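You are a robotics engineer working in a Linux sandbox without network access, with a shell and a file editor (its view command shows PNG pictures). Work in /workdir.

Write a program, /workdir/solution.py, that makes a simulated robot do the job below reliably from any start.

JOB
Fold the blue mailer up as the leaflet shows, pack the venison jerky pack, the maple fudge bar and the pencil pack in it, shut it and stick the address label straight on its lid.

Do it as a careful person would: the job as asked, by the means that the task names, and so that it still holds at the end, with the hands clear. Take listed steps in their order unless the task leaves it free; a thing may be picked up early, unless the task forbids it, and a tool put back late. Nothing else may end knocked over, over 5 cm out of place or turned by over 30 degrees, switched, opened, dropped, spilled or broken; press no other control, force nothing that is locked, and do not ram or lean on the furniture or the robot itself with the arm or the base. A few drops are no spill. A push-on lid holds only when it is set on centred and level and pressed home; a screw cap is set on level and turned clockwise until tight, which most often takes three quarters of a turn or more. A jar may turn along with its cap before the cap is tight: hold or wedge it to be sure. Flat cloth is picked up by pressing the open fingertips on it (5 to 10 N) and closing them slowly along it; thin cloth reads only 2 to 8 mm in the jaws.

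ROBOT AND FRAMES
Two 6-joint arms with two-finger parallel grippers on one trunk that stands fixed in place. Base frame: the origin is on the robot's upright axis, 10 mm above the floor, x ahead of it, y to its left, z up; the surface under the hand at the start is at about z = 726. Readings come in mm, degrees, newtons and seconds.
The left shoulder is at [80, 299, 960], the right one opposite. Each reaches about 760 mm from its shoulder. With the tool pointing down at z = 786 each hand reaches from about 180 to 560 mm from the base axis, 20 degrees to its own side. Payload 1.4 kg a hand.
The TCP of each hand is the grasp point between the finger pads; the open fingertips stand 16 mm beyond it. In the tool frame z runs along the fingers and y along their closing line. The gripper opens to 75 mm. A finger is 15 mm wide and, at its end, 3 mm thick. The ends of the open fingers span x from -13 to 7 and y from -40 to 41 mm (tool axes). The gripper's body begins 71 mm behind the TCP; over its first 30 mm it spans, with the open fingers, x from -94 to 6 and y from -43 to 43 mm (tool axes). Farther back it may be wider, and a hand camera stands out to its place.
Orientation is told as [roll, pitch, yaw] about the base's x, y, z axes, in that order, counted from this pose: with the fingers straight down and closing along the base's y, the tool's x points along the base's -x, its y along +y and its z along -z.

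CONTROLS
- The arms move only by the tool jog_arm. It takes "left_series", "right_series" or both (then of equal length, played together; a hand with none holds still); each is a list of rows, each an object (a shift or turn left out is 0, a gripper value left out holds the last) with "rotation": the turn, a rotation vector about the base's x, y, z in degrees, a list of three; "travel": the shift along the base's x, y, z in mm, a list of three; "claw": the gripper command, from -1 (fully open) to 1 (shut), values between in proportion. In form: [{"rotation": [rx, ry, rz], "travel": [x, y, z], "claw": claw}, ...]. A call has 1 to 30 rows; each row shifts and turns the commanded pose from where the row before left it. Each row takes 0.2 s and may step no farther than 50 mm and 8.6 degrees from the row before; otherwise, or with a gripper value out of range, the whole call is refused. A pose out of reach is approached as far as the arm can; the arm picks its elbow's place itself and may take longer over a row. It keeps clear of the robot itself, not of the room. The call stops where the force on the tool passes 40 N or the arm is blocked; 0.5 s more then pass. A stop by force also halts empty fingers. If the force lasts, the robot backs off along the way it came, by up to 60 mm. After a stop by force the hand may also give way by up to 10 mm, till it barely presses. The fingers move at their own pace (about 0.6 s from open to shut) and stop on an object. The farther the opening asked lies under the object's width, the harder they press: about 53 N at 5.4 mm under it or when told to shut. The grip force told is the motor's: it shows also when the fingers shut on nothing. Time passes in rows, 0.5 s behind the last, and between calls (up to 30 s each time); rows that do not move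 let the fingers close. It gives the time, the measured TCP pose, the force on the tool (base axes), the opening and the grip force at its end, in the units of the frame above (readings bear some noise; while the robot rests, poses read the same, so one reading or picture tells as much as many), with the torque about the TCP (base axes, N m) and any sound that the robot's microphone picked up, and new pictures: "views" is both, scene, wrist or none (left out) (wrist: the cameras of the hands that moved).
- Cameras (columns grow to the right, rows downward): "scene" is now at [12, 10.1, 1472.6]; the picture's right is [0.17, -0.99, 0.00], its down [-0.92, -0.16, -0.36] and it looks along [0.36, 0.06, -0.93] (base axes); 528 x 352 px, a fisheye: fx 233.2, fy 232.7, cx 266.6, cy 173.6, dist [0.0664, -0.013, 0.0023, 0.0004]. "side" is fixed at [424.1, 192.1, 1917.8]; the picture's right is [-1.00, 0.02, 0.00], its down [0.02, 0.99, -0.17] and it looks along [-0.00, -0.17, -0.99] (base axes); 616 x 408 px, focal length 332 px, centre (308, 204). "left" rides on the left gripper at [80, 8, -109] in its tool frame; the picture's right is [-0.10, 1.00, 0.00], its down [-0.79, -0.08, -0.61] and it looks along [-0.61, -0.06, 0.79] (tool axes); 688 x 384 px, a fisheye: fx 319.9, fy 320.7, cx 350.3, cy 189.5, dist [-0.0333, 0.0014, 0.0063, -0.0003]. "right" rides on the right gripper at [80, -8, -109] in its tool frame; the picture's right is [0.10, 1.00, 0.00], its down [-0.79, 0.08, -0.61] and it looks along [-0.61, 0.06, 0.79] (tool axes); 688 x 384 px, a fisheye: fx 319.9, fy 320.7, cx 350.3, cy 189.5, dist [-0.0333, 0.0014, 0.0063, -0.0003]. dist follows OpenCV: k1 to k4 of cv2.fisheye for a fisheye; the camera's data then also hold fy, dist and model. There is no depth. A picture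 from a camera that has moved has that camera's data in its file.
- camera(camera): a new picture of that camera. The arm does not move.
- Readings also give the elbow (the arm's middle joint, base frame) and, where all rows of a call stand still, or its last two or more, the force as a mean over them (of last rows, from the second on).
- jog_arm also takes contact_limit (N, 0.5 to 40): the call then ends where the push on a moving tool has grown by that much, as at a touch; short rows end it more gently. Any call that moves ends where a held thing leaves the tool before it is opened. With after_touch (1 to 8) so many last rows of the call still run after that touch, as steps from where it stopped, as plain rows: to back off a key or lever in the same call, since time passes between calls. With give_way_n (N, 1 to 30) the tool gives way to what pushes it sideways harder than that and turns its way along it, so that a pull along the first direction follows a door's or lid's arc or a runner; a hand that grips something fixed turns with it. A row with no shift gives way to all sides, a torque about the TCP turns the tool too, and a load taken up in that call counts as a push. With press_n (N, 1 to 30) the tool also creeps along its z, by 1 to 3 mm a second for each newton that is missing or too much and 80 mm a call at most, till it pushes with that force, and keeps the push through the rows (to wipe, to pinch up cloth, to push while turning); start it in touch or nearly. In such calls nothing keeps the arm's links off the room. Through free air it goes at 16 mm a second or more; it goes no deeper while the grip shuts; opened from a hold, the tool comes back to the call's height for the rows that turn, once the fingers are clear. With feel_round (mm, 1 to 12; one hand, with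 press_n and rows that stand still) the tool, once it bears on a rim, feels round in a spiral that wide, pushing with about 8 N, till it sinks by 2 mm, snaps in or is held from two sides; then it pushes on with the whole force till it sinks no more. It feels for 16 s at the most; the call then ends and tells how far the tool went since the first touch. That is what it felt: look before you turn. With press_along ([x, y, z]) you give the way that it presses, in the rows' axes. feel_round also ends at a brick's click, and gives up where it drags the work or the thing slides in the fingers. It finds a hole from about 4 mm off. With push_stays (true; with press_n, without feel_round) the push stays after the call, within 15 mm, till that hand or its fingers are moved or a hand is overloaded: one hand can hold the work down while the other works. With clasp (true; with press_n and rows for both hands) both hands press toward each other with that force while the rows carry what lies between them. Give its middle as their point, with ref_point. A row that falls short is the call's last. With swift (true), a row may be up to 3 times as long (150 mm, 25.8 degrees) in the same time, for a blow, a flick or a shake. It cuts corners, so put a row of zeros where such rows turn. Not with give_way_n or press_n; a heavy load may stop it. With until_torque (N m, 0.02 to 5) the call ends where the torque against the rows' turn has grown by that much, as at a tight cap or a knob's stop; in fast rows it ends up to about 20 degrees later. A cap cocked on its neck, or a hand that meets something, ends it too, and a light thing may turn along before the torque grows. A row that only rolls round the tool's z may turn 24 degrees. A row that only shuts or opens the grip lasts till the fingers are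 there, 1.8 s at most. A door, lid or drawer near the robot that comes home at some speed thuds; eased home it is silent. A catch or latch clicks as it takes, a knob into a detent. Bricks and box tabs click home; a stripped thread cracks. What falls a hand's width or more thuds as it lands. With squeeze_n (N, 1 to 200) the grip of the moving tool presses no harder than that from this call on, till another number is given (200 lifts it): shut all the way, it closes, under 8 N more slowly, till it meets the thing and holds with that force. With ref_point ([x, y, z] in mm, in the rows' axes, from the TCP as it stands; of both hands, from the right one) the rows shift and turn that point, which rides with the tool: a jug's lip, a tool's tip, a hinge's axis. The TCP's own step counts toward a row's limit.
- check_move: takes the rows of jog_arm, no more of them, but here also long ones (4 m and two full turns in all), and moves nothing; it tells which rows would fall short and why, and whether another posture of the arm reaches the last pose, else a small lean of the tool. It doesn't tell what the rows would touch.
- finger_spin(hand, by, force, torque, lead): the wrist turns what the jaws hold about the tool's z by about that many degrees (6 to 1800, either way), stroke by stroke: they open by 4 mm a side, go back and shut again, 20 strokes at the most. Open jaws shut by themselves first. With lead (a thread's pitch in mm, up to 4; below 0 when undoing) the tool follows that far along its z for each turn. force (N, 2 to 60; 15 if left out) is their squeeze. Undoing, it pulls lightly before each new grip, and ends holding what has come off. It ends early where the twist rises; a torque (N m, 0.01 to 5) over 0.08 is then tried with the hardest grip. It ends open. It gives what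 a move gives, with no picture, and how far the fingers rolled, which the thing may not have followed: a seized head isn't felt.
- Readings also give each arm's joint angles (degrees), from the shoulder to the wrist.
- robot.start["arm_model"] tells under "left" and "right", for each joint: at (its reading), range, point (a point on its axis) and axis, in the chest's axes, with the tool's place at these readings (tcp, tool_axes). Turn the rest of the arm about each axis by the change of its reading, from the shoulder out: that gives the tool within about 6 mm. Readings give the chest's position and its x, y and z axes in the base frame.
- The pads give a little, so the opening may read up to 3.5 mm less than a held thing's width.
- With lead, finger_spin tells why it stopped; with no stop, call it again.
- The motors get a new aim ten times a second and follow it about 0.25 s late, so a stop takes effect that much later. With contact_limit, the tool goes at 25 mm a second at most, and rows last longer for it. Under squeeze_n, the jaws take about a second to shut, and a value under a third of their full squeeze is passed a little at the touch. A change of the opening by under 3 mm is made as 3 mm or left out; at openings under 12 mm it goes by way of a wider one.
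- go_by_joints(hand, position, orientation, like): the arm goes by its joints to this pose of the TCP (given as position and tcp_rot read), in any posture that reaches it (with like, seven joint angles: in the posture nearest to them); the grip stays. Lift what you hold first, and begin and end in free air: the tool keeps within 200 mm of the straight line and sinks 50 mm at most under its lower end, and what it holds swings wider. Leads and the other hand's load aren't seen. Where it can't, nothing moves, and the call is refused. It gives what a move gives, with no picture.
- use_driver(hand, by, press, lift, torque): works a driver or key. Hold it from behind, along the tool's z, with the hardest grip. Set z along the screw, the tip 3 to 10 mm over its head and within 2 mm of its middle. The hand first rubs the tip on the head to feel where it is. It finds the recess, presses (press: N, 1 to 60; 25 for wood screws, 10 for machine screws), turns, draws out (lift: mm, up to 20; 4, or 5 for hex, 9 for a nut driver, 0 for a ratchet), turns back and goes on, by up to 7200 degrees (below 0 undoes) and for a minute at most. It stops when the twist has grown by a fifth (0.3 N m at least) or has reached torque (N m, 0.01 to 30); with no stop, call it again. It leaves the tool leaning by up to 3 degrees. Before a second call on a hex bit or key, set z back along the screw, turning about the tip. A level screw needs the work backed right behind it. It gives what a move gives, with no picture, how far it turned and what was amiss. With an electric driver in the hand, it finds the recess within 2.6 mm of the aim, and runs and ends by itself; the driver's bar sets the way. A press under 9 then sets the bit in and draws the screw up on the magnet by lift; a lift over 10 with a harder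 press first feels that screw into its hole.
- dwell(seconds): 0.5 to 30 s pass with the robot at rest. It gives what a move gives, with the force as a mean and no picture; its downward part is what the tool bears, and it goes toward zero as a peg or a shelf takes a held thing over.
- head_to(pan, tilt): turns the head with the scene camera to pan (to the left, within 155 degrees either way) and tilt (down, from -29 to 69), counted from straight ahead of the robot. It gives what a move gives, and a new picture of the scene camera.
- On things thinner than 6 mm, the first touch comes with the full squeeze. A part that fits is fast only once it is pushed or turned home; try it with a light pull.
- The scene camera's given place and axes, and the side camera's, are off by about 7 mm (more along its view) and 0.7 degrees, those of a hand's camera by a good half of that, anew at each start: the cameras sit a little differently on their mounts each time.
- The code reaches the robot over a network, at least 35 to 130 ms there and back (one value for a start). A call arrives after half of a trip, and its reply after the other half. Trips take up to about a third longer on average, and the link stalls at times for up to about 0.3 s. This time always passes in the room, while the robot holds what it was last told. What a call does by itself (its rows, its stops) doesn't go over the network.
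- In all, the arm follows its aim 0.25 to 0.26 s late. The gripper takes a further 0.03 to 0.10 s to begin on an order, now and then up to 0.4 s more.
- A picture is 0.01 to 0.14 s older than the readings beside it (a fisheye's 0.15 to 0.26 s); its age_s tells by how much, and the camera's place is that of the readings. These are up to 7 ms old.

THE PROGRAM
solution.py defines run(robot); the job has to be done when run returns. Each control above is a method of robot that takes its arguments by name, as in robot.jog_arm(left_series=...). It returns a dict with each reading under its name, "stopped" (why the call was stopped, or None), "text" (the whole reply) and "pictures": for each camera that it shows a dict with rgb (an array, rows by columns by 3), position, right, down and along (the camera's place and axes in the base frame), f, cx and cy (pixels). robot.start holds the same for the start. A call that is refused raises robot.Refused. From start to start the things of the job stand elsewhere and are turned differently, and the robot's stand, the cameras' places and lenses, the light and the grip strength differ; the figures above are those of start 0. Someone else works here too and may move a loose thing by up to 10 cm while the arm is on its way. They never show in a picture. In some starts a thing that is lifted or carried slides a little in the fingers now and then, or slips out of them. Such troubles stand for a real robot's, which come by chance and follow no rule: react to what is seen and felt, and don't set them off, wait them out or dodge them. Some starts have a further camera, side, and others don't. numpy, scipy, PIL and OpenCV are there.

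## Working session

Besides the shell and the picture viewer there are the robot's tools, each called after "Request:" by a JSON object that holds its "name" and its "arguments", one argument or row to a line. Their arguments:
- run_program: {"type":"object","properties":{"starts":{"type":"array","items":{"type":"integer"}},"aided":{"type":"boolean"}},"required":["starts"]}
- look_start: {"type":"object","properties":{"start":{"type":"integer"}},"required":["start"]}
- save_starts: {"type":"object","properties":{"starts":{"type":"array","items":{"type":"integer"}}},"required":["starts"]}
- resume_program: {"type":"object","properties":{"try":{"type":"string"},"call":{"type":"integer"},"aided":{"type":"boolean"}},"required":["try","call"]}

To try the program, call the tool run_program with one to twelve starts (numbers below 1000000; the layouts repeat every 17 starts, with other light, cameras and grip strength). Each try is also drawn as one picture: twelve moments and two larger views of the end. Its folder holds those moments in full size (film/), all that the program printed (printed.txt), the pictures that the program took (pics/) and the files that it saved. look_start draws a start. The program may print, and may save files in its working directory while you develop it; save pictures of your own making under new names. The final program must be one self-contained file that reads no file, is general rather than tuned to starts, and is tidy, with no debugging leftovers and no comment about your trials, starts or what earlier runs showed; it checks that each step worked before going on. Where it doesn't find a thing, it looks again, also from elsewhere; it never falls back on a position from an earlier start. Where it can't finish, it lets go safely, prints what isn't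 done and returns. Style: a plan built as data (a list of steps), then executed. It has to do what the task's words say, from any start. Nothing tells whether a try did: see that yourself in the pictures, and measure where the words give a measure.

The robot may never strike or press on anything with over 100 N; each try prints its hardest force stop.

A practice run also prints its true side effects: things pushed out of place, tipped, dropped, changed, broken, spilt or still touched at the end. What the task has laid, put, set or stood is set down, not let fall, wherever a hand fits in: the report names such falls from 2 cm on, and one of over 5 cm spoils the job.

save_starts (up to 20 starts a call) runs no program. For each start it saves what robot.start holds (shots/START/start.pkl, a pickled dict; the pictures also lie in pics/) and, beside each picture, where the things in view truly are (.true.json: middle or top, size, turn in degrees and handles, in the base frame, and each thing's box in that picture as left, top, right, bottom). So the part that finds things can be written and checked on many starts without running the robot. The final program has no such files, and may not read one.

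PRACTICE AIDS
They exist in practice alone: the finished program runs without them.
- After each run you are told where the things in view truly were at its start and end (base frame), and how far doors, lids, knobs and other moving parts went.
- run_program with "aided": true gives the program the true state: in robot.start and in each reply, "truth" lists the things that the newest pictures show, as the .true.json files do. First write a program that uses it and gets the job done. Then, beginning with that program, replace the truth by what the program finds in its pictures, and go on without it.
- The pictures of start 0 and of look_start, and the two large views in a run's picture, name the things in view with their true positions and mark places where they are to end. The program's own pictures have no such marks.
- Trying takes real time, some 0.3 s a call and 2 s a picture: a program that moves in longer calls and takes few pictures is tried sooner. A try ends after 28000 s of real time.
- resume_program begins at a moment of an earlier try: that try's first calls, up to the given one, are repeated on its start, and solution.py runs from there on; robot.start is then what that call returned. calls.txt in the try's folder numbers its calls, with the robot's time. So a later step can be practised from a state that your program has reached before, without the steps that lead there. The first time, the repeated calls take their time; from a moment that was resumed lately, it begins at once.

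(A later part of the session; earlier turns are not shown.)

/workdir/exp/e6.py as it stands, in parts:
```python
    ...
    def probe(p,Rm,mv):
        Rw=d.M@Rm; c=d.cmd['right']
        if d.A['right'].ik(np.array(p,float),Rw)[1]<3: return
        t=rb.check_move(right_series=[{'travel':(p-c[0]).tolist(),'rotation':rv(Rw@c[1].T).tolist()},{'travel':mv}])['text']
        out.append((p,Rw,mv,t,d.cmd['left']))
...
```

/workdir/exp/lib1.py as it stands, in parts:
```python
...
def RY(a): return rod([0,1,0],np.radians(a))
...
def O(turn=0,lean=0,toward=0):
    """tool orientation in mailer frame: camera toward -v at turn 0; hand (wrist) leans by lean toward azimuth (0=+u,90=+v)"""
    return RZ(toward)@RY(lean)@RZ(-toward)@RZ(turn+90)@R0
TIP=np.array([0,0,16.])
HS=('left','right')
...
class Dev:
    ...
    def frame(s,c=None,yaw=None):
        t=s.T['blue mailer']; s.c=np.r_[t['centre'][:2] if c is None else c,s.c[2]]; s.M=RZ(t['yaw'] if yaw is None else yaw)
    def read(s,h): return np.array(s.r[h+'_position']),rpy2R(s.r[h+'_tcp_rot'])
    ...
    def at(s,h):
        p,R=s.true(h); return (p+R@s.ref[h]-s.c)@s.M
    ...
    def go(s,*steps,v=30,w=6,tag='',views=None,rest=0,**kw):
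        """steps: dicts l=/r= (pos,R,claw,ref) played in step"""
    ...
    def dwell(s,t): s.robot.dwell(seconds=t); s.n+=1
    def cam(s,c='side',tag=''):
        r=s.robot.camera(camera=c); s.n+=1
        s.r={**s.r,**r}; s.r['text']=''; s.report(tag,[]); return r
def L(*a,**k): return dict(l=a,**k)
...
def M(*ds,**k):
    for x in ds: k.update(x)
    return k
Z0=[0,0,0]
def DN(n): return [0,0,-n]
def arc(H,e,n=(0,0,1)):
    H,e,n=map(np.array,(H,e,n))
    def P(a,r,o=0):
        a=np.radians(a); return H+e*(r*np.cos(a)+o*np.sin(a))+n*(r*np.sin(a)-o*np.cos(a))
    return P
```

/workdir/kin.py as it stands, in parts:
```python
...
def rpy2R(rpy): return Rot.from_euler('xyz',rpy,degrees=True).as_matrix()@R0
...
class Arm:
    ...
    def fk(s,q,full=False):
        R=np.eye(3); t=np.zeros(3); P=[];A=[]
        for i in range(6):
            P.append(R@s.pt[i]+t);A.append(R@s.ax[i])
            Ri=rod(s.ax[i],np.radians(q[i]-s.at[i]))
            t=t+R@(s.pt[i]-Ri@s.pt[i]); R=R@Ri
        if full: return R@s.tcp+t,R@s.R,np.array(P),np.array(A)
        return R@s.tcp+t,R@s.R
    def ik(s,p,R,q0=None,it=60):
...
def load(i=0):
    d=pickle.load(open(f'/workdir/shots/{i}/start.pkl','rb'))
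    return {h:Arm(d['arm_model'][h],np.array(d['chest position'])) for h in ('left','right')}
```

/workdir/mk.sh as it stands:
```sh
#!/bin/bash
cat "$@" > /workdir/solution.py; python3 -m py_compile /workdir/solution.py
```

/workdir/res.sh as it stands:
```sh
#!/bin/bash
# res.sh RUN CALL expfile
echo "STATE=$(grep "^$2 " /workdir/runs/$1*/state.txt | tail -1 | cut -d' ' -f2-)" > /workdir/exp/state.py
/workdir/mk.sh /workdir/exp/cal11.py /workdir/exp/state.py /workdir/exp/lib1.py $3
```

Request:
{"name": "run_program", "arguments": {
  "starts": [11],
  "aided": true
}}

```text
start 11: the program ran to its end; ended at 36 s after 379 calls; force stops 0; side effects: none; picture: runs/019_start11/film.png
truly, at the start (base frame, mm): blue mailer middle [352.0, -4.0, 727.0], turned -89.0 degrees; venison jerky pack middle [437.0, 415.0, 738.0], turned -109.0 degrees; blue mailer inside top [356.0, -4.0, 729.0], turned -89.0 degrees; maple fudge bar middle [512.0, 386.0, 738.0], turned -111.0 degrees; pencil pack middle [586.0, 357.0, 738.0], turned -113.0 degrees; address label middle [381.0, -385.0, 801.0], turned -88.0 degrees; blue mailer front wall middle [256.0, -6.0, 727.0], turned to 0.0 degrees (shut 90.0, open 0.0); blue mailer right front ear middle [260.0, -127.0, 727.0], turned to -0.0 degrees (shut 90.0, open 0.0); blue mailer left front ear middle [255.0, 116.0, 727.0], turned to -0.0 degrees (shut 90.0, open 0.0); blue mailer right outer wall middle [354.0, -139.0, 727.0], turned to -0.0 degrees (shut 90.0, open 0.0); blue mailer left outer wall middle [349.0, 131.0, 727.0], turned to -0.0 degrees (shut 90.0, open 0.0); blue mailer right wall top middle [355.0, -179.0, 727.0], turned to 0.0 degrees (shut 90.0, open 0.0); blue mailer back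 wall middle [447.0, -2.0, 727.0], turned to -0.0 degrees (shut 90.0, open 0.0); blue mailer right back ear middle [448.0, -123.0, 727.0], turned to 0.0 degrees (shut 90.0, open 0.0); blue mailer left wall top middle [348.0, 171.0, 727.0], turned to 0.0 degrees (shut 90.0, open 0.0); blue mailer right inner wall middle [356.0, -218.0, 727.0], turned to 0.0 degrees (shut 90.0, open 0.0)
truly, at the end (base frame, mm): blue mailer middle [352.0, -4.0, 727.0], turned -89.0 degrees; venison jerky pack middle [437.0, 415.0, 738.0], turned -109.0 degrees; blue mailer inside top [356.0, -4.0, 729.0], turned -89.0 degrees; maple fudge bar middle [512.0, 386.0, 738.0], turned -111.0 degrees; pencil pack middle [586.0, 357.0, 738.0], turned -113.0 degrees; address label middle [381.0, -385.0, 801.0], turned -88.0 degrees; blue mailer left outer wall middle [349.0, 131.0, 727.0], turned to -0.0 degrees (shut 90.0, open 0.0); blue mailer left back ear middle [443.0, 119.0, 727.0], turned to 0.0 degrees (shut 90.0, open 0.0); blue mailer left wall top middle [348.0, 171.0, 727.0], turned to 0.0 degrees (shut 90.0, open 0.0); blue mailer back wall middle [447.0, -2.0, 727.0], turned to -0.0 degrees (shut 90.0, open 0.0); blue mailer left front ear middle [255.0, 116.0, 727.0], turned to -0.0 degrees (shut 90.0, open 0.0); blue mailer left inner wall middle [348.0, 210.0, 727.0], turned to 0.0 degrees (shut 90.0, open 0.0); blue mailer front wall middle [256.0, -6.0, 727.0], turned to 0.0 degrees (shut 90.0, open 0.0); blue mailer left lid wing middle [539.0, 114.0, 727.0], turned to 0.0 degrees (shut 90.0, open 0.0); blue mailer lid middle [541.0, 0.0, 727.0], turned to -0.0 degrees (shut 90.0, open 0.0); label feeder middle [422.0, -384.0, 763.0], turned -88.0 degrees
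truly, parts that move: blue mailer front wall turns from 90 (shut) to 0 (open) degrees: 0 at the start, 0 to 0 on the way, 0 at the end; blue mailer right front ear turns from 90 (shut) to 0 (open) degrees: -0 at the start, -0 to -0 on the way, -0 at the end; blue mailer left front ear turns from 90 (shut) to 0 (open) degrees: -0 at the start, -0 to -0 on the way, -0 at the end; blue mailer right outer wall turns from 90 (shut) to 0 (open) degrees: -0 at the start, -0 to -0 on the way, -0 at the end; blue mailer left outer wall turns from 90 (shut) to 0 (open) degrees: -0 at the start, -0 to -0 on the way, -0 at the end; blue mailer right wall top turns from 90 (shut) to 0 (open) degrees: 0 at the start, 0 to 0 on the way, 0 at the end; blue mailer back wall turns from 90 (shut) to 0 (open) degrees: -0 at the start, -0 to -0 on the way, -0 at the end; blue mailer right back ear turns from 90 (shut) to 0 (open) degrees: 0 at the start, 0 to 0 on the way, 0 at the end
```

```bash
cd /workdir && python3 - <<'EOF'
import pickle,glob,re,collections
D=pickle.load(open(glob.glob('runs/019*/probe.pkl')[0],'rb'))
c=collections.Counter((d[2][0]!=0,re.sub(r'\d+\.\d+','N',d[3])[:125]) for d in D)
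for k,v in c.most_common(25): print(v,k)
EOF
```

```text
166 (True, "right hand would fall short: row 2 (row 2: the arm would meet the robot's body; short by N mm and N degrees; no clear posture")
166 (False, 'right hand would fall short: row 2 (row 2: the arm would meet the other arm; short by N mm and N degrees; no clear posture re')
31 (False, 'right hand would fall short: row 2 (row 2: joint 4 at its end (1 is at the shoulder); short by N mm and N degrees; no clear p')
3 (False, "right hand would fall short: row 2 (row 2: the arm can't take that pose from this posture; short by N mm and N degrees; no cl")
2 (True, 'right hand would fall short: row 1, 2 (row 1: joint 4 at its end (1 is at the shoulder); short by N mm and N degrees; no clea')
2 (True, 'every row is in reach')
2 (False, 'every row is in reach')
1 (True, 'right hand would fall short: row 2 (row 2: joint 6 at its end (1 is at the shoulder); short by N mm and N degrees; no clear p')
1 (True, 'right hand would fall short: row 2 (row 2: joint 3, 6 at its end (1 is at the shoulder); short by N mm and N degrees; no clea')
```

```bash
cd /workdir && cat > fitc.py <<'EOF'
from kin import *
import glob,re
from scipy.optimize import least_squares
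np.set_printoptions(precision=1,suppress=True,linewidth=200)
D=pickle.load(open(glob.glob('runs/019*/probe.pkl')[0],'rb')); A=load(11)
B=[];O=[]
for p,R,mv,t,l in D:
    m=re.search(r"row 2: the arm would meet the (robot|other).*?short by ([\d.]+) mm",t)
    if not m or 'row 1' in t: continue
    e=p+np.array(mv)*(1-float(m[2])/400)
    (B if m[1]=='robot' else O).append((e,R,l))
P=np.array([b[0] for b in B]);R=np.array([b[1] for b in B])
def chain(P,R,x):
    t=np.linspace(0,1,15)[:,None]; pts=[];rad=[]
    for c in x.reshape(-1,5):
        pts.append(np.array([c[0],0,c[1]])*(1-t)+np.array([c[2],0,c[3]])*t); rad+= [c[4]]*15
    return P[:,None]+np.einsum('nij,kj->nki',R,np.vstack(pts)),np.array(rad)
Po=np.array([b[0] for b in O]);Ro=np.array([b[1] for b in O]);Pl=np.array([b[2][0] for b in O]);Rl=np.array([b[2][1] for b in O])
def res(x):
    S,r=chain(P,R,x[3:])
    d=np.hypot(np.maximum(S[...,0]-x[0],0),np.maximum(np.maximum(x[1]-S[...,2],S[...,2]-x[2]),0))-r
    a,r=chain(Po,Ro,x[3:]);b,_=chain(Pl,Rl,x[3:])
    e=(np.linalg.norm(a[:,:,None]-b[:,None],axis=3)-r[:,None]-r).min((1,2))
    return np.r_[d.min(1),e]
best=None;rng=np.random.default_rng(0)
for k in range(6):
    x0=np.r_[160,840,895, 0,0,-20,-70,30, -44,-100,-44,-205,55, -44,-90,-44,-120,65]+rng.normal(0,10,18)*(k>0)
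    o=least_squares(res,x0,loss='soft_l1',f_scale=2,max_nfev=40)
    if best is None or o.cost<best.cost: best=o
o=best
print(o.x[:3],'\n',o.x[3:].reshape(-1,5),np.percentile(o.fun[:len(P)],[0,5,25,75,95,100]),np.percentile(o.fun[len(P):],[0,5,25,75,95,100]))
EOF
python3 fitc.py
```

```text
[193.6 555.1 830.1] 
 [[ 352.1   39.1 -187.2  100.5    0.2]
 [ -41.8 -167.8  -45.8 -190.9   70.5]
 [ -61.4  -58.8   20.5 -138.    34.5]] [-70.5  -7.6  -0.2  -0.2   5.6  48.7] [-32.1 -18.4  -6.4  11.4  37.   63.1]
```

```bash
cd /workdir && sed -n 1,12p fitc.py > fitc0.py && cat > /tmp/a.py <<'EOF'
import sys; sys.path.insert(0,'/workdir')
from fitc0 import *
rng=np.random.default_rng(0)
left=np.arange(len(P))
for it in range(5):
    best=[]
    X=np.c_[R[left,0],np.ones(len(left))]; y=-P[left,0]
    for k in range(20000):
        i=rng.choice(len(left),4,replace=False)
        c=np.linalg.lstsq(X[i],y[i],rcond=None)[0]; ok=np.nonzero(abs(X@c-y)<2)[0]
        if len(ok)>len(best): best=ok
    c=np.linalg.lstsq(X[best],y[best],rcond=None)[0]; S=P[left[best]]+R[left[best]]@c[:3]
    print(len(best),c,S.min(0),S.max(0)); left=np.delete(left,best)
W=P+R@[-44,0,-205]
i=np.argsort(P[:,1])[::4]
print(np.c_[P[i],W[i]].round())
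EOF
python3 /tmp/a.py
```

```text
29 [ -52.3   16.3   -9.1 -227.2] [ 225.5 -256.   729. ] [229.1  58.5 913.6]
23 [ -83.2   45.8  -62.3 -183.2] [ 181.1 -240.3  731.3] [185.   47.9 857.9]
23 [  77.6  -11.1 -116.6 -188. ] [ 185.9 -385.8  808.9] [ 189.5   73.2 1010.6]
18 [ -29.8    1.4  -58.  -231.3] [ 230.  -380.5  784.6] [233.2  26.2 910.6]
12 [ -57.6  -32.   -22.7 -230.4] [ 229.  -353.   797.2] [232.5  -9.5 881.3]
[[ 163. -329.  881.  161. -427. 1067.]
 [ 158. -325.  888.  167. -466. 1044.]
 [ 249. -320.  843.  184. -361. 1038.]
 [ 219. -306.  737.  254. -298.  944.]
 [ 256. -299.  759.  221. -301.  966.]
 [ 186. -285.  835.  294. -315. 1012.]
 [ 319. -271.  847.  187. -260. 1010.]
 [ 194. -266.  857.  276. -227. 1046.]
 [ 231. -258.  803.  218. -230. 1011.]
 [ 256. -252.  753.  259. -198.  956.]
 [ 171. -235.  877.  160. -119. 1051.]
 [ 211. -229.  888.  198. -147. 1080.]
 [ 279. -219.  776.  235.  -46.  887.]
 [ 214. -212.  760.  271. -134.  946.]
 [ 240. -207.  782.  187.  -84.  943.]
 [ 174. -198.  795.  244. -151.  987.]
 [ 300. -193.  803.  152. -191.  951.]
 [ 234. -188.  878.   95. -176. 1035.]
 [ 264. -178.  794.  240. -142.  999.]
 [ 225. -161.  824.  130.  -89.  997.]
 [ 289. -144.  818.  197. -156. 1006.]
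 [ 224. -137.  844.  192.  -82. 1044.]
 [ 277. -127.  812.  226.  -95. 1013.]
 [ 214. -124.  785.  264.  -32.  966.]
 [ 199. -117.  843.  251.  -81. 1042.]
 [ 246. -109.  735.  233.  -66.  940.]
 [ 225.  -99.  789.  240.  -55.  993.]
 [ 316.  -89.  803.  225. -113.  991.]
 [ 283.  -80.  804.  212.   -3.  986.]
 [ 202.  -74.  808.  309. -158.  968.]
 [ 220.  -66.  819.  207.  -38. 1027.]
 [ 308.  -61.  810.  234. -132.  993.]
 [ 222.  -52.  733.  201.  -16.  938.]
 [ 310.  -46.  777.  220. -117.  952.]
 [ 274.  -36.  730.  237.   -4.  934.]
 [ 174.  -30.  860.  214.  -30. 1066.]
 [ 285.  -23.  761.  202.   -6.  952.]
 [ 272.  -17.  784.  185.   36.  967.]
 [ 270.   -2.  737.  175.   -6.  924.]
 [ 282.    0.  755.  157.   61.  912.]
 [ 219.   10.  764.  247.   44.  969.]
 [ 146.   23.  873.  156. -127. 1019.]]
```

```bash
cd /workdir && cat > hand.py <<'EOF'
import numpy as np
def boxpts(lo,hi,st=10):
    g=[np.linspace(a,b,max(2,int((b-a)/st)+1)) for a,b in zip(lo,hi)]
    P=np.stack(np.meshgrid(*g,indexing='ij'),-1); m=np.ones(P.shape[:3],bool); m[1:-1,1:-1,1:-1]=False
    return P[m]
def handpts(h,w=75,st=10):
    F=[]
    for z in np.linspace(16,-71,int(87/st*1.5)):
        t=(16-z)/87; x0=-8-t*72; th=2+t*22
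        for x in np.linspace(x0,6,max(2,int((6-x0)/st*1.5))):
            for y in (0,th): F+=[[x,w/2+y,z],[x,-w/2-y,z]]
    cy=8 if h=='left' else -8
    return np.vstack([F,boxpts([-94,-43,-101],[6,43,-71],st),boxpts([-74,-30,-235],[-14,30,-101],st),boxpts([62,cy-18,-135],[98,cy+18,-105],st),boxpts([-14,-10,-140],[62,10,-125],st)])
EOF
cat > /tmp/a.py <<'EOF'
import sys; sys.path.insert(0,'/workdir')
from fitc0 import *
from hand import *
from scipy.spatial import cKDTree
H=handpts('right'); S=P[:,None]+np.einsum('nij,kj->nki',R,H)
def dist(x): return np.hypot(np.maximum(S[...,0]-x[0],0),np.maximum(np.maximum(x[1]-S[...,2],S[...,2]-x[2]),0))-x[3]
for z0,z1 in ((840,895),(700,860),(780,900)):
    o=least_squares(lambda x:dist(x).min(1),[150,z0,z1,20],loss='soft_l1',f_scale=2); print(o.x,np.percentile(o.fun,[0,5,25,75,95,100]))
k=dist(o.x).argmin(1); i=np.argsort(o.fun); i=np.r_[i[:8],i[-8:]]; print(np.c_[o.fun[i],H[k[i]],S[i,k[i]]].round())
HL=handpts('left'); out=[]
for p,Rr,l in O:
    d,j=cKDTree(l[0]+HL@l[1].T).query(p+H@Rr.T); k=d.argmin(); out.append(np.r_[d[k],H[k],HL[j[k]]])
out=np.array(out); print(out[np.argsort(out[:,0])][::6].round())
EOF
python3 /tmp/a.py
```

```text
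[179.6 800.5 953.1  -0. ] [0. 0. 0. 0. 0. 0.]
[ 187.3  700.  1003.5   -0. ] [0. 0. 0. 0. 0. 0.]
[187.7 803.9 950.5   0. ] [-0. -0. -0. -0. -0. -0.]
[[  -0.  -10.  -52.  -35.  184. -142.  810.]
 [  -0.  -20.   43.    2.  184.    8.  827.]
 [  -0.  -94.   32. -101.  182.    9.  828.]
 [  -0.   -8.   38.   16.  166. -247.  859.]
 [  -0.  -34.   32. -101.  186. -250.  806.]
 [  -0.    6.   47.  -13.  171. -114.  805.]
 [  -0.  -56.   54.  -42.  183.   52.  810.]
 [  -0.  -68.   58.  -56.  186.  -43.  831.]
 [  -0.   74.   10. -135.  186. -216.  845.]
 [  -0.    6.   38.   16.  184.   -7.  805.]
 [  -0.  -62.   56.  -49.  183. -222.  809.]
 [  -0.   -8.   38.   16.  157. -287.  904.]
 [  -0.  -74.   10. -225.  186.   43.  950.]
 [  -0.  -94.   43. -101.  181.  -15.  831.]
 [  -0.  -14.   22. -101.  179.  -37.  808.]
 [  -0.   62.  -26. -105.  186. -225.  809.]]
[[   0.   -2.   62.  -71.  -34.  -43.  -81.]
 [   1.   86.   10. -105.  -74.    0. -163.]
 [   1.  -11.   50.  -28.  -54.   30. -101.]
 [   1.  -74.  -10. -101.  -33.  -38.  -71.]
 [   1.  -62.   56.  -49.  -34.  -22.  -71.]
 [   2.  -34.   52.  -35.  -54.  -43.  -91.]
 [   2.  -94.   43.  -91.   -9.  -58.  -56.]
 [   2.  -36.   38.  -28.    6.  -11. -101.]
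 [   3.    6.   49.  -20.   74.  -10. -135.]
 [   3.  -32.  -47.  -13.   19.  -10. -140.]
 [   4.  -74.   60.  -64.  -26.   45.   -6.]
 [   5.  -41.   62.  -71.  -62.  -56.  -49.]
 [   8.  -80.   62.  -71.   -1.  -58.  -56.]
 [  11.    6.   40.   16.  -41.   62.  -71.]
 [  13.  -80.   62.  -71.    6.  -43. -101.]
 [  14.    6.   41.    9.  -94.  -43. -101.]
 [  18.   74.   10. -105.  -74.  -30. -132.]
 [  21.  -80.   62.  -71.  -94.  -22. -101.]
 [  25.    6.   50.  -28.  -94.   43. -101.]
 [  28.  -33.   62.  -71.  -68.   58.  -56.]
 [  31.  -94.  -43. -101.  -94.  -22.  -71.]
 [  34.  -13.   47.  -13.  -94.   43.  -71.]
 [  36.  -80.   62.  -71.  -94.    0.  -91.]
 [  38.  -74.   30. -183.    6.  -62.  -71.]
 [  41.  -74.   30. -204.   -2.  -62.  -71.]
 [  44.  -14.   30. -235.  -74.  -10. -214.]
 [  50.  -94.   43. -101.  -94.   43.  -71.]
 [  60.  -74.  -30. -235.  -94.   11.  -81.]]
```

```bash
cd /workdir && cat > /tmp/a.py <<'EOF'
import sys; sys.path.insert(0,'/workdir')
from fitc0 import *
from hand import *
for w in (75,30):
  H=handpts('right',w); S=P[:,None]+np.einsum('nij,kj->nki',R,H)
  def dist(x): return np.hypot(np.maximum(S[...,0]-x[0],0),np.maximum(np.maximum(x[1]-S[...,2],S[...,2]-x[2]),0))-30
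  o=least_squares(lambda x:dist(x).min(1),[150,840,895],loss='soft_l1',f_scale=2); print(o.x,np.percentile(o.fun,[0,5,25,75,95,100]))
k=dist(o.x).argmin(1); i=np.argsort(o.fun); i=np.r_[i[:4],i[-4:]]; print(np.c_[o.fun[i],H[k[i]],S[i,k[i]]].round())
Po=np.array([b[0] for b in O]);Ro=np.array([b[1] for b in O]);Pl=np.array([b[2][0] for b in O]);Rl=np.array([b[2][1] for b in O])
def res(x):
    x=x.reshape(-1,3); c=np.c_[x[:,0],0*x[:,0],x[:,1]]; r=x[:,2]
    a=Po[:,None]+np.einsum('nij,kj->nki',Ro,c); b=Pl[:,None]+np.einsum('nij,kj->nki',Rl,c)
    return (np.linalg.norm(a[:,:,None]-b[:,None],axis=3)-r[:,None]-r).min((1,2))
rng=np.random.default_rng(0)
for K in (2,3,5):
  best=None
  for k in range(25):
    o=least_squares(res,np.c_[rng.normal(-35,25,K),rng.uniform(-230,0,K),rng.normal(60,5,K)].ravel(),loss='soft_l1',f_scale=2,max_nfev=60)
    if best is None or o.cost<best.cost: best=o
  print(best.x.reshape(-1,3).round().tolist(),np.percentile(best.fun,[0,5,25,75,95,100]))
EOF
python3 /tmp/a.py
```

```text
[137.7 825.8 840. ] [-27.3 -12.1  -4.1   3.6  13.1  68.4]
[330.5 897.7 838.2] [-0.3 -0.3 -0.2 -0.1  1.2 12.6]
[[  -0.  -44.  -15.  -28.  219.  -89.  868.]
 [  -0.  -94.  -32. -101.  244.   67.  868.]
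 [  -0.  -31.   35.  -56.  204. -145.  868.]
 [  -0.  -57.  -15.  -71.  240.  -56.  868.]
 [   3.   -8.   17.   16.  199. -262.  871.]
 [   5.   -8.   17.   16.  190. -249.  873.]
 [  12.    6.   17.   16.  167. -168.  880.]
 [  13.    6.  -17.   16.  199. -222.  881.]]
[[-35.0, -96.0, 57.0], [-44.0, -174.0, 74.0]] [-43.8 -18.1  -9.4  13.2  41.3  51.5]
[[-42.0, -180.0, 74.0], [37.0, 11.0, 30.0], [-52.0, -109.0, 54.0]] [-28.6 -17.6  -8.   13.4  38.4  49.8]
[[59.0, 26.0, 31.0], [-144.0, -12.0, 5.0], [-49.0, -189.0, 68.0], [-16.0, -174.0, 64.0], [-45.0, -120.0, 57.0]] [-46.5 -20.7  -6.7   9.3  28.5  50.4]
```

```bash
cd /workdir && cat > exp/e5.py <<'EOF'
def H(s,*a,**k): return R(*a,**k) if s>0 else L(*a,**k)
def hold(d,s,u=85,v=40,F=25):
    d.go(H(s,[s*u,v,120],O(0,s*22,0),0,TIP),H(s,[s*u,v,10]),H(s,[s*u,v,3],v=4),H(s,None,None,None,None,DN(F)),tag='hold')
def away(d,s,v=0):
    p=d.at(HS[s>0])
    d.go(H(s,None,None,None,None,Z0),H(s,[p[0],p[1],130]),H(s,[s*220,v,130],O(),None,TIP),tag='away',views='wrist')
def front1(d):
    U=55
    d.go(M(R([U,-60,150],O(90,1.5,-90),75,[0,-37.5,16]),L([-85,45,80],O(0,25,180),0)),R([U,-61,10]),R([U,-61,3],v=4),R(None,None,None,None,DN(20)),R(),tag='down')
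    d.go(R([U,-59,3],None,0,n=3),R(n=4),squeeze_n=10,tag='close',views='wrist')
    d.go(R(None,O(90,33,90)),R(n=20),tag='r33',views='wrist')
    d.go(R(None,None,75,n=3),R(None,O(90,10,90),None,None,Z0),R([U,-65,60]),tag='rel',views='wrist',squeeze_n=200)
    d.frame()
def front2(d):
    U=55; P=arc([U,-59,1.5],[0,-1,0])
    hold(d,-1)
    d.go(R([U,-137,40],O(90,8,-90),75,[0,37.5,16]),R([U,-137,5],v=12),R([U,-129,5],v=6),*[R(P(a,71,1)-[0,0,13],O(90,8-(a-20)*8/70,-90)) for a in range(20,91,10)],tag='90',views='wrist')
    d.go(*[R(P(a,59,1.5)) for a in range(100,151,10)],R(n=24),tag='150',views='wrist')
    d.go(*[R(P(a,59,1.5)) for a in range(140,79,-20)],R([U,-75,110]),tag='rel',views='wrist')
    d.frame()
def fear(d,s):
    P=arc([s*95,-59,45],[s,0,0],[0,1,0])
    d.go(H(s,P(0,35)+[0,0,65],O(-s*78),40,TIP),H(s,P(0,35),v=20),tag='ear',views='wrist')
    d.go(H(s,P(12,35),None,0,n=5),squeeze_n=12,tag='grip')
    d.go(*[H(s,P(a,35),O(s*(a-90))) for a in range(18,145,6)],tag='144',views='wrist')
    d.dwell(5)
    d.go(*[H(s,P(a,35),O(s*(a-90))) for a in range(138,85,-6)],H(s,None,None,20,n=2),H(s,P(90,35)+[0,0,65]),tag='rel',views='wrist')
    d.frame()
def main(d):
    front2(d)
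    fear(d,1)
    away(d,-1); hold(d,1,75,30)
    fear(d,-1)
EOF
./res.sh 018 5 exp/e5.py
```

```text
(no output)
```

Request:
{"name": "resume_program", "arguments": {
  "try": "018_start11",
  "call": 5,
  "aided": true
}}

```text
start 11: the program ran to its end; ended at 92 s after 17 calls; force stops 0; side effects: camp box is still touched; picture: runs/020_start11/film.png
truly, at the start (base frame, mm): blue mailer middle [352.0, -4.0, 727.0], turned -89.0 degrees; venison jerky pack middle [437.0, 415.0, 738.0], turned -109.0 degrees; blue mailer inside top [356.0, -4.0, 729.0], turned -89.0 degrees; maple fudge bar middle [512.0, 386.0, 738.0], turned -111.0 degrees; pencil pack middle [586.0, 357.0, 738.0], turned -113.0 degrees; address label middle [381.0, -385.0, 801.0], turned -88.0 degrees; blue mailer front wall middle [256.0, -6.0, 727.0], turned to 0.0 degrees (shut 90.0, open 0.0); blue mailer right front ear middle [260.0, -127.0, 727.0], turned to -0.0 degrees (shut 90.0, open 0.0); blue mailer left front ear middle [255.0, 116.0, 727.0], turned to -0.0 degrees (shut 90.0, open 0.0); blue mailer right outer wall middle [354.0, -139.0, 727.0], turned to -0.0 degrees (shut 90.0, open 0.0); blue mailer left outer wall middle [349.0, 131.0, 727.0], turned to -0.0 degrees (shut 90.0, open 0.0); blue mailer right wall top middle [355.0, -179.0, 727.0], turned to 0.0 degrees (shut 90.0, open 0.0); blue mailer back wall middle [447.0, -2.0, 727.0], turned to -0.0 degrees (shut 90.0, open 0.0); blue mailer right back ear middle [448.0, -123.0, 727.0], turned to 0.0 degrees (shut 90.0, open 0.0); blue mailer left wall top middle [348.0, 171.0, 727.0], turned to 0.0 degrees (shut 90.0, open 0.0); blue mailer right inner wall middle [356.0, -218.0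, 727.0], turned to 0.0 degrees (shut 90.0, open 0.0)
truly, at the end (base frame, mm): blue mailer middle [366.0, -6.0, 727.0], turned -86.0 degrees; venison jerky pack middle [437.0, 415.0, 738.0], turned -109.0 degrees; blue mailer inside top [370.0, -6.0, 729.0], turned -86.0 degrees; maple fudge bar middle [512.0, 386.0, 738.0], turned -111.0 degrees; pencil pack middle [586.0, 357.0, 738.0], turned -113.0 degrees; address label middle [381.0, -385.0, 801.0], turned -88.0 degrees; blue mailer right outer wall middle [375.0, -141.0, 727.0], turned to 0.0 degrees (shut 90.0, open 0.0); blue mailer right back ear middle [468.0, -121.0, 727.0], turned to 0.0 degrees (shut 90.0, open 0.0); blue mailer right wall top middle [378.0, -181.0, 727.0], turned to 0.0 degrees (shut 90.0, open 0.0); blue mailer back wall middle [462.0, 0.0, 727.0], turned to 0.0 degrees (shut 90.0, open 0.0); blue mailer left outer wall middle [357.0, 129.0, 727.0], turned to 0.3 degrees (shut 90.0, open 0.0); blue mailer right front ear middle [282.0, -134.0, 736.0], turned to -0.0 degrees (shut 90.0, open 0.0); blue mailer left front ear middle [265.0, 109.0, 736.0], turned to -0.0 degrees (shut 90.0, open 0.0); blue mailer right inner wall middle [381.0, -220.0, 727.0], turned to -0.0 degrees (shut 90.0, open 0.0); blue mailer left wall top middle [354.0, 168.0, 728.0], turned to 0.0 degrees (shut 90.0, open 0.0); blue mailer front wall middle [272.0, -13.0, 736.0], turned to 14.4 degrees (shut 90.0, open 0.0)
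truly, parts that move: blue mailer front wall turns from 90 (shut) to 0 (open) degrees: 0 at the start, 0 to 34.4 on the way, 14.4 at the end; blue mailer right front ear turns from 90 (shut) to 0 (open) degrees: -0 at the start, -0 to -0 on the way, -0 at the end; blue mailer left front ear turns from 90 (shut) to 0 (open) degrees: -0 at the start, -0 to -0 on the way, -0 at the end; blue mailer right outer wall turns from 90 (shut) to 0 (open) degrees: -0 at the start, -0 to 0.1 on the way, 0 at the end; blue mailer left outer wall turns from 90 (shut) to 0 (open) degrees: -0 at the start, -0 to 0.3 on the way, 0.3 at the end; blue mailer right wall top turns from 90 (shut) to 0 (open) degrees: 0 at the start, 0 to 0 on the way, 0 at the end; blue mailer back wall turns from 90 (shut) to 0 (open) degrees: -0 at the start, -0 to -0 on the way, 0 at the end; blue mailer right back ear turns from 90 (shut) to 0 (open) degrees: 0 at the start, 0 to 0 on the way, 0 at the end
```

```bash
cd /workdir && cat runs/020*/log.txt | cut -c1-200
```

```text
6 t30 hold l at [-87.6  39.    1.6] err [-2.6 -1.  -1.4] F [-0.2  0.2 18.3] g 0.0
7 t34 90 r at [ 55.5 -58.6  58.8] err [ 0.5  1.4 -0.7] F [ 3.  -3.5 -0.1] g 75.0
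     blue m[366.0, -6.0, 727.0] y-86.0 t0 fw=14
8 t41 150 r at [56.2 -8.5 31.8] err [ 1.2  0.2 -0.5] F [ 1.2 -3.   0.6] g 75.0
9 t42 rel r at [ 55.2 -73.6 109.5] err [ 0.2  1.4 -0.5] F [ 0.   0.7 -1.6] g 75.0
11 t50 ear r at [128.7 -59.1  45.9] err [-1.3 -0.1  0.9] F [0.  0.3 2.4] g 39.9
12 t52 grip r at [128.2 -51.2  45.5] err [-1.   0.5  0.5] F [-1.6  1.1 -0.9] g 18.9
13 t57 144 r at [ 66.7 -38.5  43.8] err [-0.  -0.1 -1.2] F [ 0.5 -0.9 -0.8] g 0.0
15 t66 rel r at [ 94.  -23.  108.6] err [-1.   1.  -1.4] F [ 0.3  0.2 -2.1] g 20.1
16 t69 away l at [-218.5    0.8  130.4] err [1.5 0.8 0.4] F [-0.4 -2.  -1.2] g 0.0
17 t72 hold r at [76.9 30.1  0.9] err [ 1.9  0.1 -2.1] F [-0.6  0.7 15.8] g 0.0
18 t76 ear l at [-130.3  -58.8   45.1] err [-0.3  0.2  0.1] F [-0.3  0.3  0.9] g 39.9
19 t78 grip l at [-129.4  -50.6   44.8] err [-0.1  1.1 -0.2] F [0.9 0.9 1.1] g 13.2
20 t83 144 l at [-67.2 -37.8  44.9] err [-0.5  0.6 -0.1] F [-1.7  0.1  2. ] g 0.0
22 t92 rel l at [-97.3 -24.5 107.2] err [-2.3 -0.5 -2.8] F [ 1.1  2.9 -0.9] g 20.1
```

```bash
cd /workdir && cat > fitk.py <<'EOF'
from kin import *
import glob,re
np.set_printoptions(precision=2,suppress=True,linewidth=200)
A=load(11); X=[];Y=[]
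for f in sorted(glob.glob('runs/*start11/state.txt'))[-12:]:
    for l in open(f):
        S=eval(l.split(' ',1)[1])
        if not S.get('clean'): continue
        d=S['r']
        for h in ('left','right'):
            q=np.array(d[h+'_joint angles'])[Arm.J]; p,R,P,Ax=A[h].fk(q,True)
            qc,_=A[h].ik(*map(np.array,S['cmd'][h]),q); q,_=A[h].ik(np.array(d[h+'_position']),rpy2R(d[h+'_tcp_rot']),q)
            tau=np.cross(Ax,p-P)@d[h+'_ft_force']/1000+Ax@d[h+'_ft_torque']
            X.append(tau);Y.append(q-qc)
X=np.array(X);Y=np.array(Y)
for j in range(6):
    c=(X[:,j]@Y[:,j])/(Y[:,j]@Y[:,j]); print(j,'K %.0f'%(57.3*c),'res deg %.2f'%np.std(Y[:,j]-X[:,j]/c),'tau max %.1f med %.2f'%(abs(X[:,j]).max(),np.median(abs(X[:,j]))),'dq max %.2f med %.2f'%(abs(Y[:,j]).max(),np.median(abs(Y[:,j]))))
EOF
python3 fitk.py; python3 - <<'EOF'
s=open('/workdir/exp/e5.py').read()
s=s.replace("def hold(d,s,u=85,v=40,F=25):","def hold(d,s,u=35,v=25,F=30):").replace("O(0,s*22,0)","O(0,s*10,0)")
s=s.replace("R([U,-137,40],O(90,8,-90)","R([U,-137,40],RY(25)@O(90,8,-90)").replace("R(P(a,71,1)-[0,0,13],O(90,","R(P(a,65+(a-20)/14,1)-[0,0,13],RY(25)@O(90,").replace("R([U,-129,5],v=6)","R([U,-123,5],v=6)")
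s=s.replace("    hold(d,-1)\n","    d.go(R([U,-137,60],RY(25)@O(90,8,-90),75,[0,37.5,16])); hold(d,-1)\n").replace("hold(d,1,75,30)","hold(d,1,60,25)")
s=s.replace("    fear(d,1)\n","    if d.T['blue mailer front wall']['now']<70: return\n    d.go(L(None,None,None,None,Z0),L([-35,25,30])); hold(d,-1,60); fear(d,1)\n")
open('/workdir/exp/e5.py','w').write(s)
EOF
./res.sh 018 5 exp/e5.py
```

```text
0 K 1 res deg 12.87 tau max 0.9 med 0.24 dq max 7.32 med 0.11
1 K 68 res deg 2.39 tau max 7.1 med 0.56 dq max 5.88 med 0.43
2 K 17 res deg 5.62 tau max 3.5 med 1.21 dq max 9.84 med 0.55
3 K 0 res deg 177.50 tau max 1.3 med 0.30 dq max 19.45 med 0.60
4 K 11 res deg 1.88 tau max 1.4 med 0.14 dq max 9.26 med 0.57
5 K 3 res deg 1.93 tau max 0.3 med 0.10 dq max 7.42 med 0.67
```

Request:
{"name": "resume_program", "arguments": {
  "try": "018_start11",
  "call": 5,
  "aided": true
}}

```text
start 11: the program ran to its end; ended at 100 s after 20 calls; force stops 0; side effects: camp box is still touched; picture: runs/021_start11/film.png
truly, at the start (base frame, mm): blue mailer middle [352.0, -4.0, 727.0], turned -89.0 degrees; venison jerky pack middle [437.0, 415.0, 738.0], turned -109.0 degrees; blue mailer inside top [356.0, -4.0, 729.0], turned -89.0 degrees; maple fudge bar middle [512.0, 386.0, 738.0], turned -111.0 degrees; pencil pack middle [586.0, 357.0, 738.0], turned -113.0 degrees; address label middle [381.0, -385.0, 801.0], turned -88.0 degrees; blue mailer front wall middle [256.0, -6.0, 727.0], turned to 0.0 degrees (shut 90.0, open 0.0); blue mailer right front ear middle [260.0, -127.0, 727.0], turned to -0.0 degrees (shut 90.0, open 0.0); blue mailer left front ear middle [255.0, 116.0, 727.0], turned to -0.0 degrees (shut 90.0, open 0.0);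 blue mailer right outer wall middle [354.0, -139.0, 727.0], turned to -0.0 degrees (shut 90.0, open 0.0); blue mailer left outer wall middle [349.0, 131.0, 727.0], turned to -0.0 degrees (shut 90.0, open 0.0); blue mailer right wall top middle [355.0, -179.0, 727.0], turned to 0.0 degrees (shut 90.0, open 0.0); blue mailer back wall middle [447.0, -2.0, 727.0], turned to -0.0 degrees (shut 90.0, open 0.0); blue mailer right back ear middle [448.0, -123.0, 727.0], turned to 0.0 degrees (shut 90.0, open 0.0); blue mailer left wall top middle [348.0, 171.0, 727.0], turned to 0.0 degrees (shut 90.0, open 0.0); blue mailer right inner wall middle [356.0, -218.0, 727.0], turned to 0.0 degrees (shut 90.0, open 0.0)
truly, at the end (base frame, mm): blue mailer middle [362.0, -3.0, 727.0], turned -89.0 degrees; venison jerky pack middle [437.0, 415.0, 738.0], turned -109.0 degrees; blue mailer inside top [366.0, -3.0, 729.0], turned -89.0 degrees; maple fudge bar middle [512.0, 386.0, 738.0], turned -111.0 degrees; pencil pack middle [586.0, 357.0, 738.0], turned -113.0 degrees; address label middle [381.0, -385.0, 801.0], turned -88.0 degrees; blue mailer right front ear middle [323.0, -102.0, 767.0], turned to 83.0 degrees (shut 90.0, open 0.0); blue mailer right outer wall middle [364.0, -138.0, 727.0], turned to 0.2 degrees (shut 90.0, open 0.0); blue mailer left front ear middle [320.0, 95.0, 767.0], turned to 83.0 degrees (shut 90.0, open 0.0); blue mailer right back ear middle [457.0, -123.0, 727.0], turned to 0.2 degrees (shut 90.0, open 0.0); blue mailer back wall middle [457.0, -2.0, 727.0], turned to 0.0 degrees (shut 90.0, open 0.0); blue mailer front wall middle [296.0, -4.0, 763.0], turned to 79.0 degrees (shut 90.0, open 0.0); blue mailer right wall top middle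 [364.0, -178.0, 727.0], turned to 0.0 degrees (shut 90.0, open 0.0); blue mailer left outer wall middle [360.0, 132.0, 727.0], turned to 0.1 degrees (shut 90.0, open 0.0); blue mailer left wall top middle [359.0, 172.0, 727.0], turned to 0.0 degrees (shut 90.0, open 0.0); blue mailer right inner wall middle [365.0, -217.0, 727.0], turned to -0.0 degrees (shut 90.0, open 0.0)
truly, parts that move: blue mailer front wall turns from 90 (shut) to 0 (open) degrees: 0 at the start, 0 to 136.7 on the way, 79 at the end; blue mailer right front ear turns from 90 (shut) to 0 (open) degrees: -0 at the start, -4.1 to 142.5 on the way, 83 at the end; blue mailer left front ear turns from 90 (shut) to 0 (open) degrees: -0 at the start, -4.1 to 142.4 on the way, 83 at the end; blue mailer right outer wall turns from 90 (shut) to 0 (open) degrees: -0 at the start, -0 to 0.2 on the way, 0.2 at the end; blue mailer left outer wall turns from 90 (shut) to 0 (open) degrees: -0 at the start, -0 to 0.2 on the way, 0.1 at the end; blue mailer right wall top turns from 90 (shut) to 0 (open) degrees: 0 at the start, 0 to 0 on the way, 0 at the end; blue mailer back wall turns from 90 (shut) to 0 (open) degrees: -0 at the start, -0 to -0 on the way, 0 at the end; blue mailer right back ear turns from 90 (shut) to 0 (open) degrees: 0 at the start, 0 to 0.2 on the way, 0.2 at the end
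```

```bash
cd /workdir && cat runs/021*/log.txt | cut -c1-200
```

```text
6 t29  r at [  55.6 -136.7   59.2] err [ 0.6  0.3 -0.8] F [-2.   2.1 -0.6] g 75.0
7 t32 hold l at [-35.4  25.1   1.3] err [-0.4  0.1 -1.7] F [-0.7  1.5 22.6] g 0.0
8 t36 90 r at [ 57.5 -80.1  61.2] err [  2.5 -20.1   2.7] F [ 2.2 -7.6  3.7] g 75.0
     fw=73
9 t43 150 r at [ 55.2 -23.1  37.4] err [  0.2 -14.5   5.1] F [ 1.8 -4.3  7.1] g 75.0
     fw=137 rfe=-4 lfe=-4
10 t44 rel r at [ 55.6 -74.8 108.5] err [ 0.6  0.2 -1.5] F [ 0.6 -0.  -2.8] g 75.0
     fw=79 rfe=-1 lfe=-1
11 t46  l at [-33.8  24.5  27.5] err [ 1.2 -0.5 -2.5] F [-0.4 -1.  -2.4] g 0.0
12 t49 hold l at [-62.2  24.2   1.7] err [-2.2 -0.8 -1.3] F [ 0.8  1.  20.3] g 0.0
14 t57 ear r at [130.7 -59.9  45.8] err [ 0.7 -0.9  0.8] F [-0.8  0.5  0.5] g 39.9
15 t59 grip r at [130.1 -54.8  45.8] err [ 0.8 -3.   0.8] F [-1.1 -1.2  1.2] g 16.2
     rfe=9 fw=82
16 t64 144 r at [ 64.2 -37.7  45.3] err [-2.5  0.8  0.3] F [-3.2  3.8  4.7] g 2.7
     blue m[361.0, -3.0, 727.0] y-89.0 t0 rfe=142 fw=90
18 t73 rel r at [ 94.5 -25.  108.1] err [-0.5 -1.  -1.9] F [-0.1  1.1 -1.7] g 19.5
     rfe=83 fw=79
19 t77 away l at [-220.7   -1.1  130.6] err [-0.7 -1.1  0.6] F [0.4 3.8 0.1] g 0.0
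20 t80 hold r at [61.3 24.6  0.9] err [ 1.3 -0.4 -2.1] F [ 1.  -0.7 18.9] g 0.0
21 t84 ear l at [-130.4  -58.4   45.6] err [-0.4  0.6  0.6] F [-0.8 -0.1  2.8] g 39.9
22 t86 grip l at [-130.4  -54.1   44.3] err [-1.1 -2.4 -0.7] F [-1.7 -3.6  1.7] g 16.2
     lfe=8 fw=84
23 t91 144 l at [-67.7 -38.4  45. ] err [-1.   0.1 -0. ] F [-2.9 -2.6  1.9] g 2.7
     blue m[362.0, -3.0, 727.0] y-89.0 t0 lfe=142 fw=90
25 t100 rel l at [-96.3 -23.9 108.7] err [-1.3  0.1 -1.3] F [ 0.9 -0.2 -2.1] g 19.5
     lfe=83 fw=79
```

```bash
cd /workdir && sed -i 's/X=np.array(X);Y=np.array(Y)/X=np.array(X);Y=np.array(Y);m=abs(Y[:,:3]).max(1)<2.5;X=X[m];Y=Y[m]/' fitk.py && python3 fitk.py; python3 show.py 021 2 0.8 9:rs 16:r 25:s
```

```text
0 K 8 res deg 2.25 tau max 1.2 med 0.19 dq max 0.31 med 0.09
1 K 357 res deg 0.25 tau max 9.5 med 0.68 dq max 0.97 med 0.48
2 K 126 res deg 0.70 tau max 5.1 med 1.33 dq max 1.59 med 0.58
3 K 13 res deg 2.28 tau max 1.8 med 0.26 dq max 4.51 med 0.60
4 K 15 res deg 0.52 tau max 1.4 med 0.16 dq max 4.56 med 0.62
5 K 8 res deg 0.76 tau max 0.4 med 0.09 dq max 1.67 med 0.66
```

View /workdir/v/a.png

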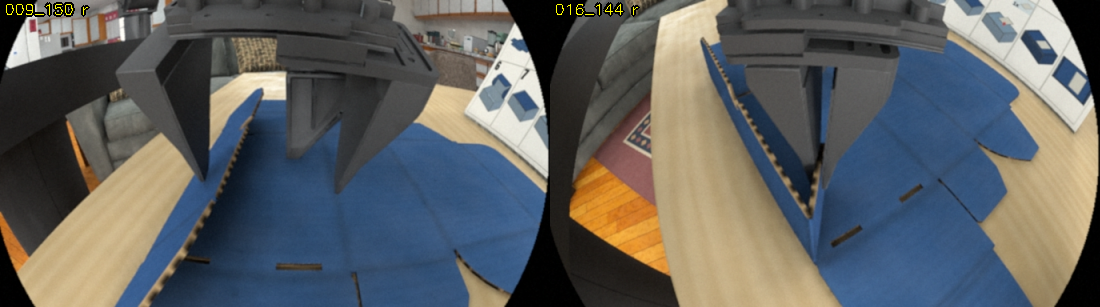

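```bash
cd /workdir && sed -i 's/KJ=np.array(.*/KJ=np.array([380,380,380,21,20,18.])/' exp/lib1.py && python3 - <<'EOF'
s=open('/workdir/exp/e5.py').read()
s=s[:s.index('def main')]
s+='''
def pinch(d,s,u,V,W=75,A=35):
    d.go(H(s,[s*u,V,120],O(0,s*1.5,0),W,[0,s*W/2,16]),H(s,[s*u,V,10]),H(s,[s*u,V,3],v=4),H(s,None,None,None,None,DN(20)),H(s),tag='down',squeeze_n=200)
    d.go(H(s,[s*(u-2.5),V,3],None,0,n=3),squeeze_n=10,tag='close')
    d.go(H(s,None,O(0,-s*A,0)),H(s,n=18),tag='pinch',views='wrist')
    d.go(H(s,None,None,75,n=3),H(s,None,O(0,-s*10,0),None,None,Z0),H(s,[s*(u+4),V,40]),tag='rel',views='wrist',squeeze_n=200)
    d.frame()
def bear(d,s):
    V=85; P=arc([s*95,V,1.5],[s,0,0])
    pinch(d,s,86,V,70)
    d.go(H(s,[s*156,V,40],O(0,s*10,0),60,[0,-s*30,16])); hold(d,-s,50,80,20)
    d.go(H(s,[s*156,V,4],v=12),H(s,[s*143,V,4],v=6),*[H(s,P(a,50+(a-20)/18,1)-[0,0,11]) for a in range(20,91,10)],tag='90',views='wrist')
    d.go(*[H(s,P(a,43,0)) for a in range(100,151,10)],H(s,n=24),tag='150',views='wrist')
    d.go(*[H(s,P(a,43,1.5)) for a in range(140,79,-20)],H(s,[s*110,V,110]),tag='rel',views='wrist')
    away(d,-s); d.frame()
def crank(d,s,a0,a1,l0,rel):
    P=arc([s*95,59,1.5],[0,1,0]); r=46; b=40
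    d.go(H(s,P(a0+b,r)+[0,-10,55],O(0,l0,90),30,TIP),H(s,P(a0+b,r),v=15),H(s,None,None,0,n=3),tag='grip',views='wrist',squeeze_n=200)
    d.go(*[H(s,P(a+b,r),O(0,l0-(a-a0),90)) for a in np.linspace(a0,a1,14)[1:]],H(s,n=15),tag='crank',views='wrist')
    if rel:
        d.go(*[H(s,P(a+b,r),O(0,l0-(a-a0),90)) for a in np.linspace(a1,a1*.55,6)[1:]],H(s,None,None,30,n=2),H(s,P(a1*.55+b,r)+[0,-20,50]),tag='rel',views='wrist')
        d.frame()
def main(d):
    away(d,-1); away(d,1); bear(d,1); away(d,1); bear(d,-1)
    crank(d,-1,0,60,5,1)
    crank(d,-1,d.T['blue mailer back wall']['now'],92,12,0)
    d.cam('side')
'''
open('/workdir/exp/e5.py','w').write(s)
EOF
./res.sh 021 25 exp/e5.py; python3 dry.py 11
```

```text
   margin right -99 [ 34.8  87.   18.1  95.9 118.5  39. ] 5 t5 pinch r at [ 70.9  94.4 -
   margin right -99 [ 34.8  87.   18.1  95.9 118.5  39. ] 6 t6 rel r at [89.9 84.8 40.1]
   margin left -99 [ 35.   95.    1.8 105.2 117.7  41.4] 16 t16 pinch l at [-71.1  95.2
   margin left -99 [ 35.   95.    1.8 105.2 117.7  41.4] 17 t17 rel l at [-90.1  85.3  
   margin left -10.357559596686599 [ 55.3  56.5 149.5 -98.4 145.   14.6] 29 t29 crank l at [-95.2  28.2
```

Request:
{"name": "resume_program", "arguments": {
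  "try": "021_start11",
  "call": 25,
  "aided": true
}}

```text
start 11: the program ran to its end; ended at 117 s after 6 calls; force stops 0; side effects: camp box right back ear is still touched; picture: runs/022_start11/film.png
truly, at the start (base frame, mm): blue mailer middle [352.0, -4.0, 727.0], turned -89.0 degrees; venison jerky pack middle [437.0, 415.0, 738.0], turned -109.0 degrees; blue mailer inside top [356.0, -4.0, 729.0], turned -89.0 degrees; maple fudge bar middle [512.0, 386.0, 738.0], turned -111.0 degrees; pencil pack middle [586.0, 357.0, 738.0], turned -113.0 degrees; address label middle [381.0, -385.0, 801.0], turned -88.0 degrees; blue mailer front wall middle [256.0, -6.0, 727.0], turned to 0.0 degrees (shut 90.0, open 0.0); blue mailer right front ear middle [260.0, -127.0, 727.0], turned to -0.0 degrees (shut 90.0, open 0.0); blue mailer left front ear middle [255.0, 116.0, 727.0], turned to -0.0 degrees (shut 90.0, open 0.0); blue mailer right outer wall middle [354.0, -139.0, 727.0], turned to -0.0 degrees (shut 90.0, open 0.0); blue mailer left outer wall middle [349.0, 131.0, 727.0], turned to -0.0 degrees (shut 90.0, open 0.0); blue mailer right wall top middle [355.0, -179.0, 727.0], turned to 0.0 degrees (shut 90.0, open 0.0); blue mailer back wall middle [447.0, -2.0, 727.0], turned to -0.0 degrees (shut 90.0, open 0.0); blue mailer right back ear middle [448.0, -123.0, 727.0], turned to 0.0 degrees (shut 90.0, open 0.0); blue mailer left wall top middle [348.0, 171.0, 727.0], turned to 0.0 degrees (shut 90.0, open 0.0); blue mailer right inner wall middle [356.0, -218.0, 727.0], turned to 0.0 degrees (shut 90.0, open 0.0)
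truly, at the end (base frame, mm): blue mailer middle [363.0, -3.0, 727.0], turned -89.0 degrees; venison jerky pack middle [437.0, 415.0, 738.0], turned -109.0 degrees; blue mailer inside top [367.0, -3.0, 729.0], turned -89.0 degrees; maple fudge bar middle [512.0, 386.0, 738.0], turned -111.0 degrees; pencil pack middle [586.0, 357.0, 738.0], turned -113.0 degrees; address label middle [381.0, -385.0, 801.0], turned -88.0 degrees; blue mailer right back ear middle [459.0, -123.0, 727.0], turned to 0.0 degrees (shut 90.0, open 0.0); blue mailer right outer wall middle [365.0, -138.0, 727.0], turned to 0.0 degrees (shut 90.0, open 0.0); blue mailer back wall middle [459.0, -2.0, 727.0], turned to 0.0 degrees (shut 90.0, open 0.0); blue mailer right lid wing middle [554.0, -115.0, 727.0], turned to 0.1 degrees (shut 90.0, open 0.0); blue mailer right wall top middle [366.0, -178.0, 727.0], turned to 0.0 degrees (shut 90.0, open 0.0); blue mailer right front ear middle [325.0, -102.0, 767.0], turned to 82.9 degrees (shut 90.0, open 0.0); blue mailer left inner wall middle [360.0, 211.0, 727.0], turned to -0.0 degrees (shut 90.0, open 0.0); blue mailer right inner wall middle [367.0, -217.0, 727.0], turned to -0.0 degrees (shut 90.0, open 0.0); blue mailer lid middle [553.0, 0.0, 727.0], turned to 0.0 degrees (shut 90.0, open 0.0); blue mailer left wall top middle [360.0, 171.0, 727.0], turned to 0.0 degrees (shut 90.0, open 0.0)
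truly, parts that move: blue mailer front wall turns from 90 (shut) to 0 (open) degrees: 0 at the start, 0 to 136.7 on the way, 79 at the end; blue mailer right front ear turns from 90 (shut) to 0 (open) degrees: -0 at the start, -4.1 to 142.5 on the way, 82.9 at the end; blue mailer left front ear turns from 90 (shut) to 0 (open) degrees: -0 at the start, -4.1 to 142.4 on the way, 83 at the end; blue mailer right outer wall turns from 90 (shut) to 0 (open) degrees: -0 at the start, -0 to 0.2 on the way, 0 at the end; blue mailer left outer wall turns from 90 (shut) to 0 (open) degrees: -0 at the start, -0 to 0.2 on the way, 0.1 at the end; blue mailer right wall top turns from 90 (shut) to 0 (open) degrees: 0 at the start, 0 to 0 on the way, 0 at the end; blue mailer back wall turns from 90 (shut) to 0 (open) degrees: -0 at the start, -0 to -0 on the way, 0 at the end; blue mailer right back ear turns from 90 (shut) to 0 (open) degrees: 0 at the start, 0 to 0.2 on the way, 0 at the end
```

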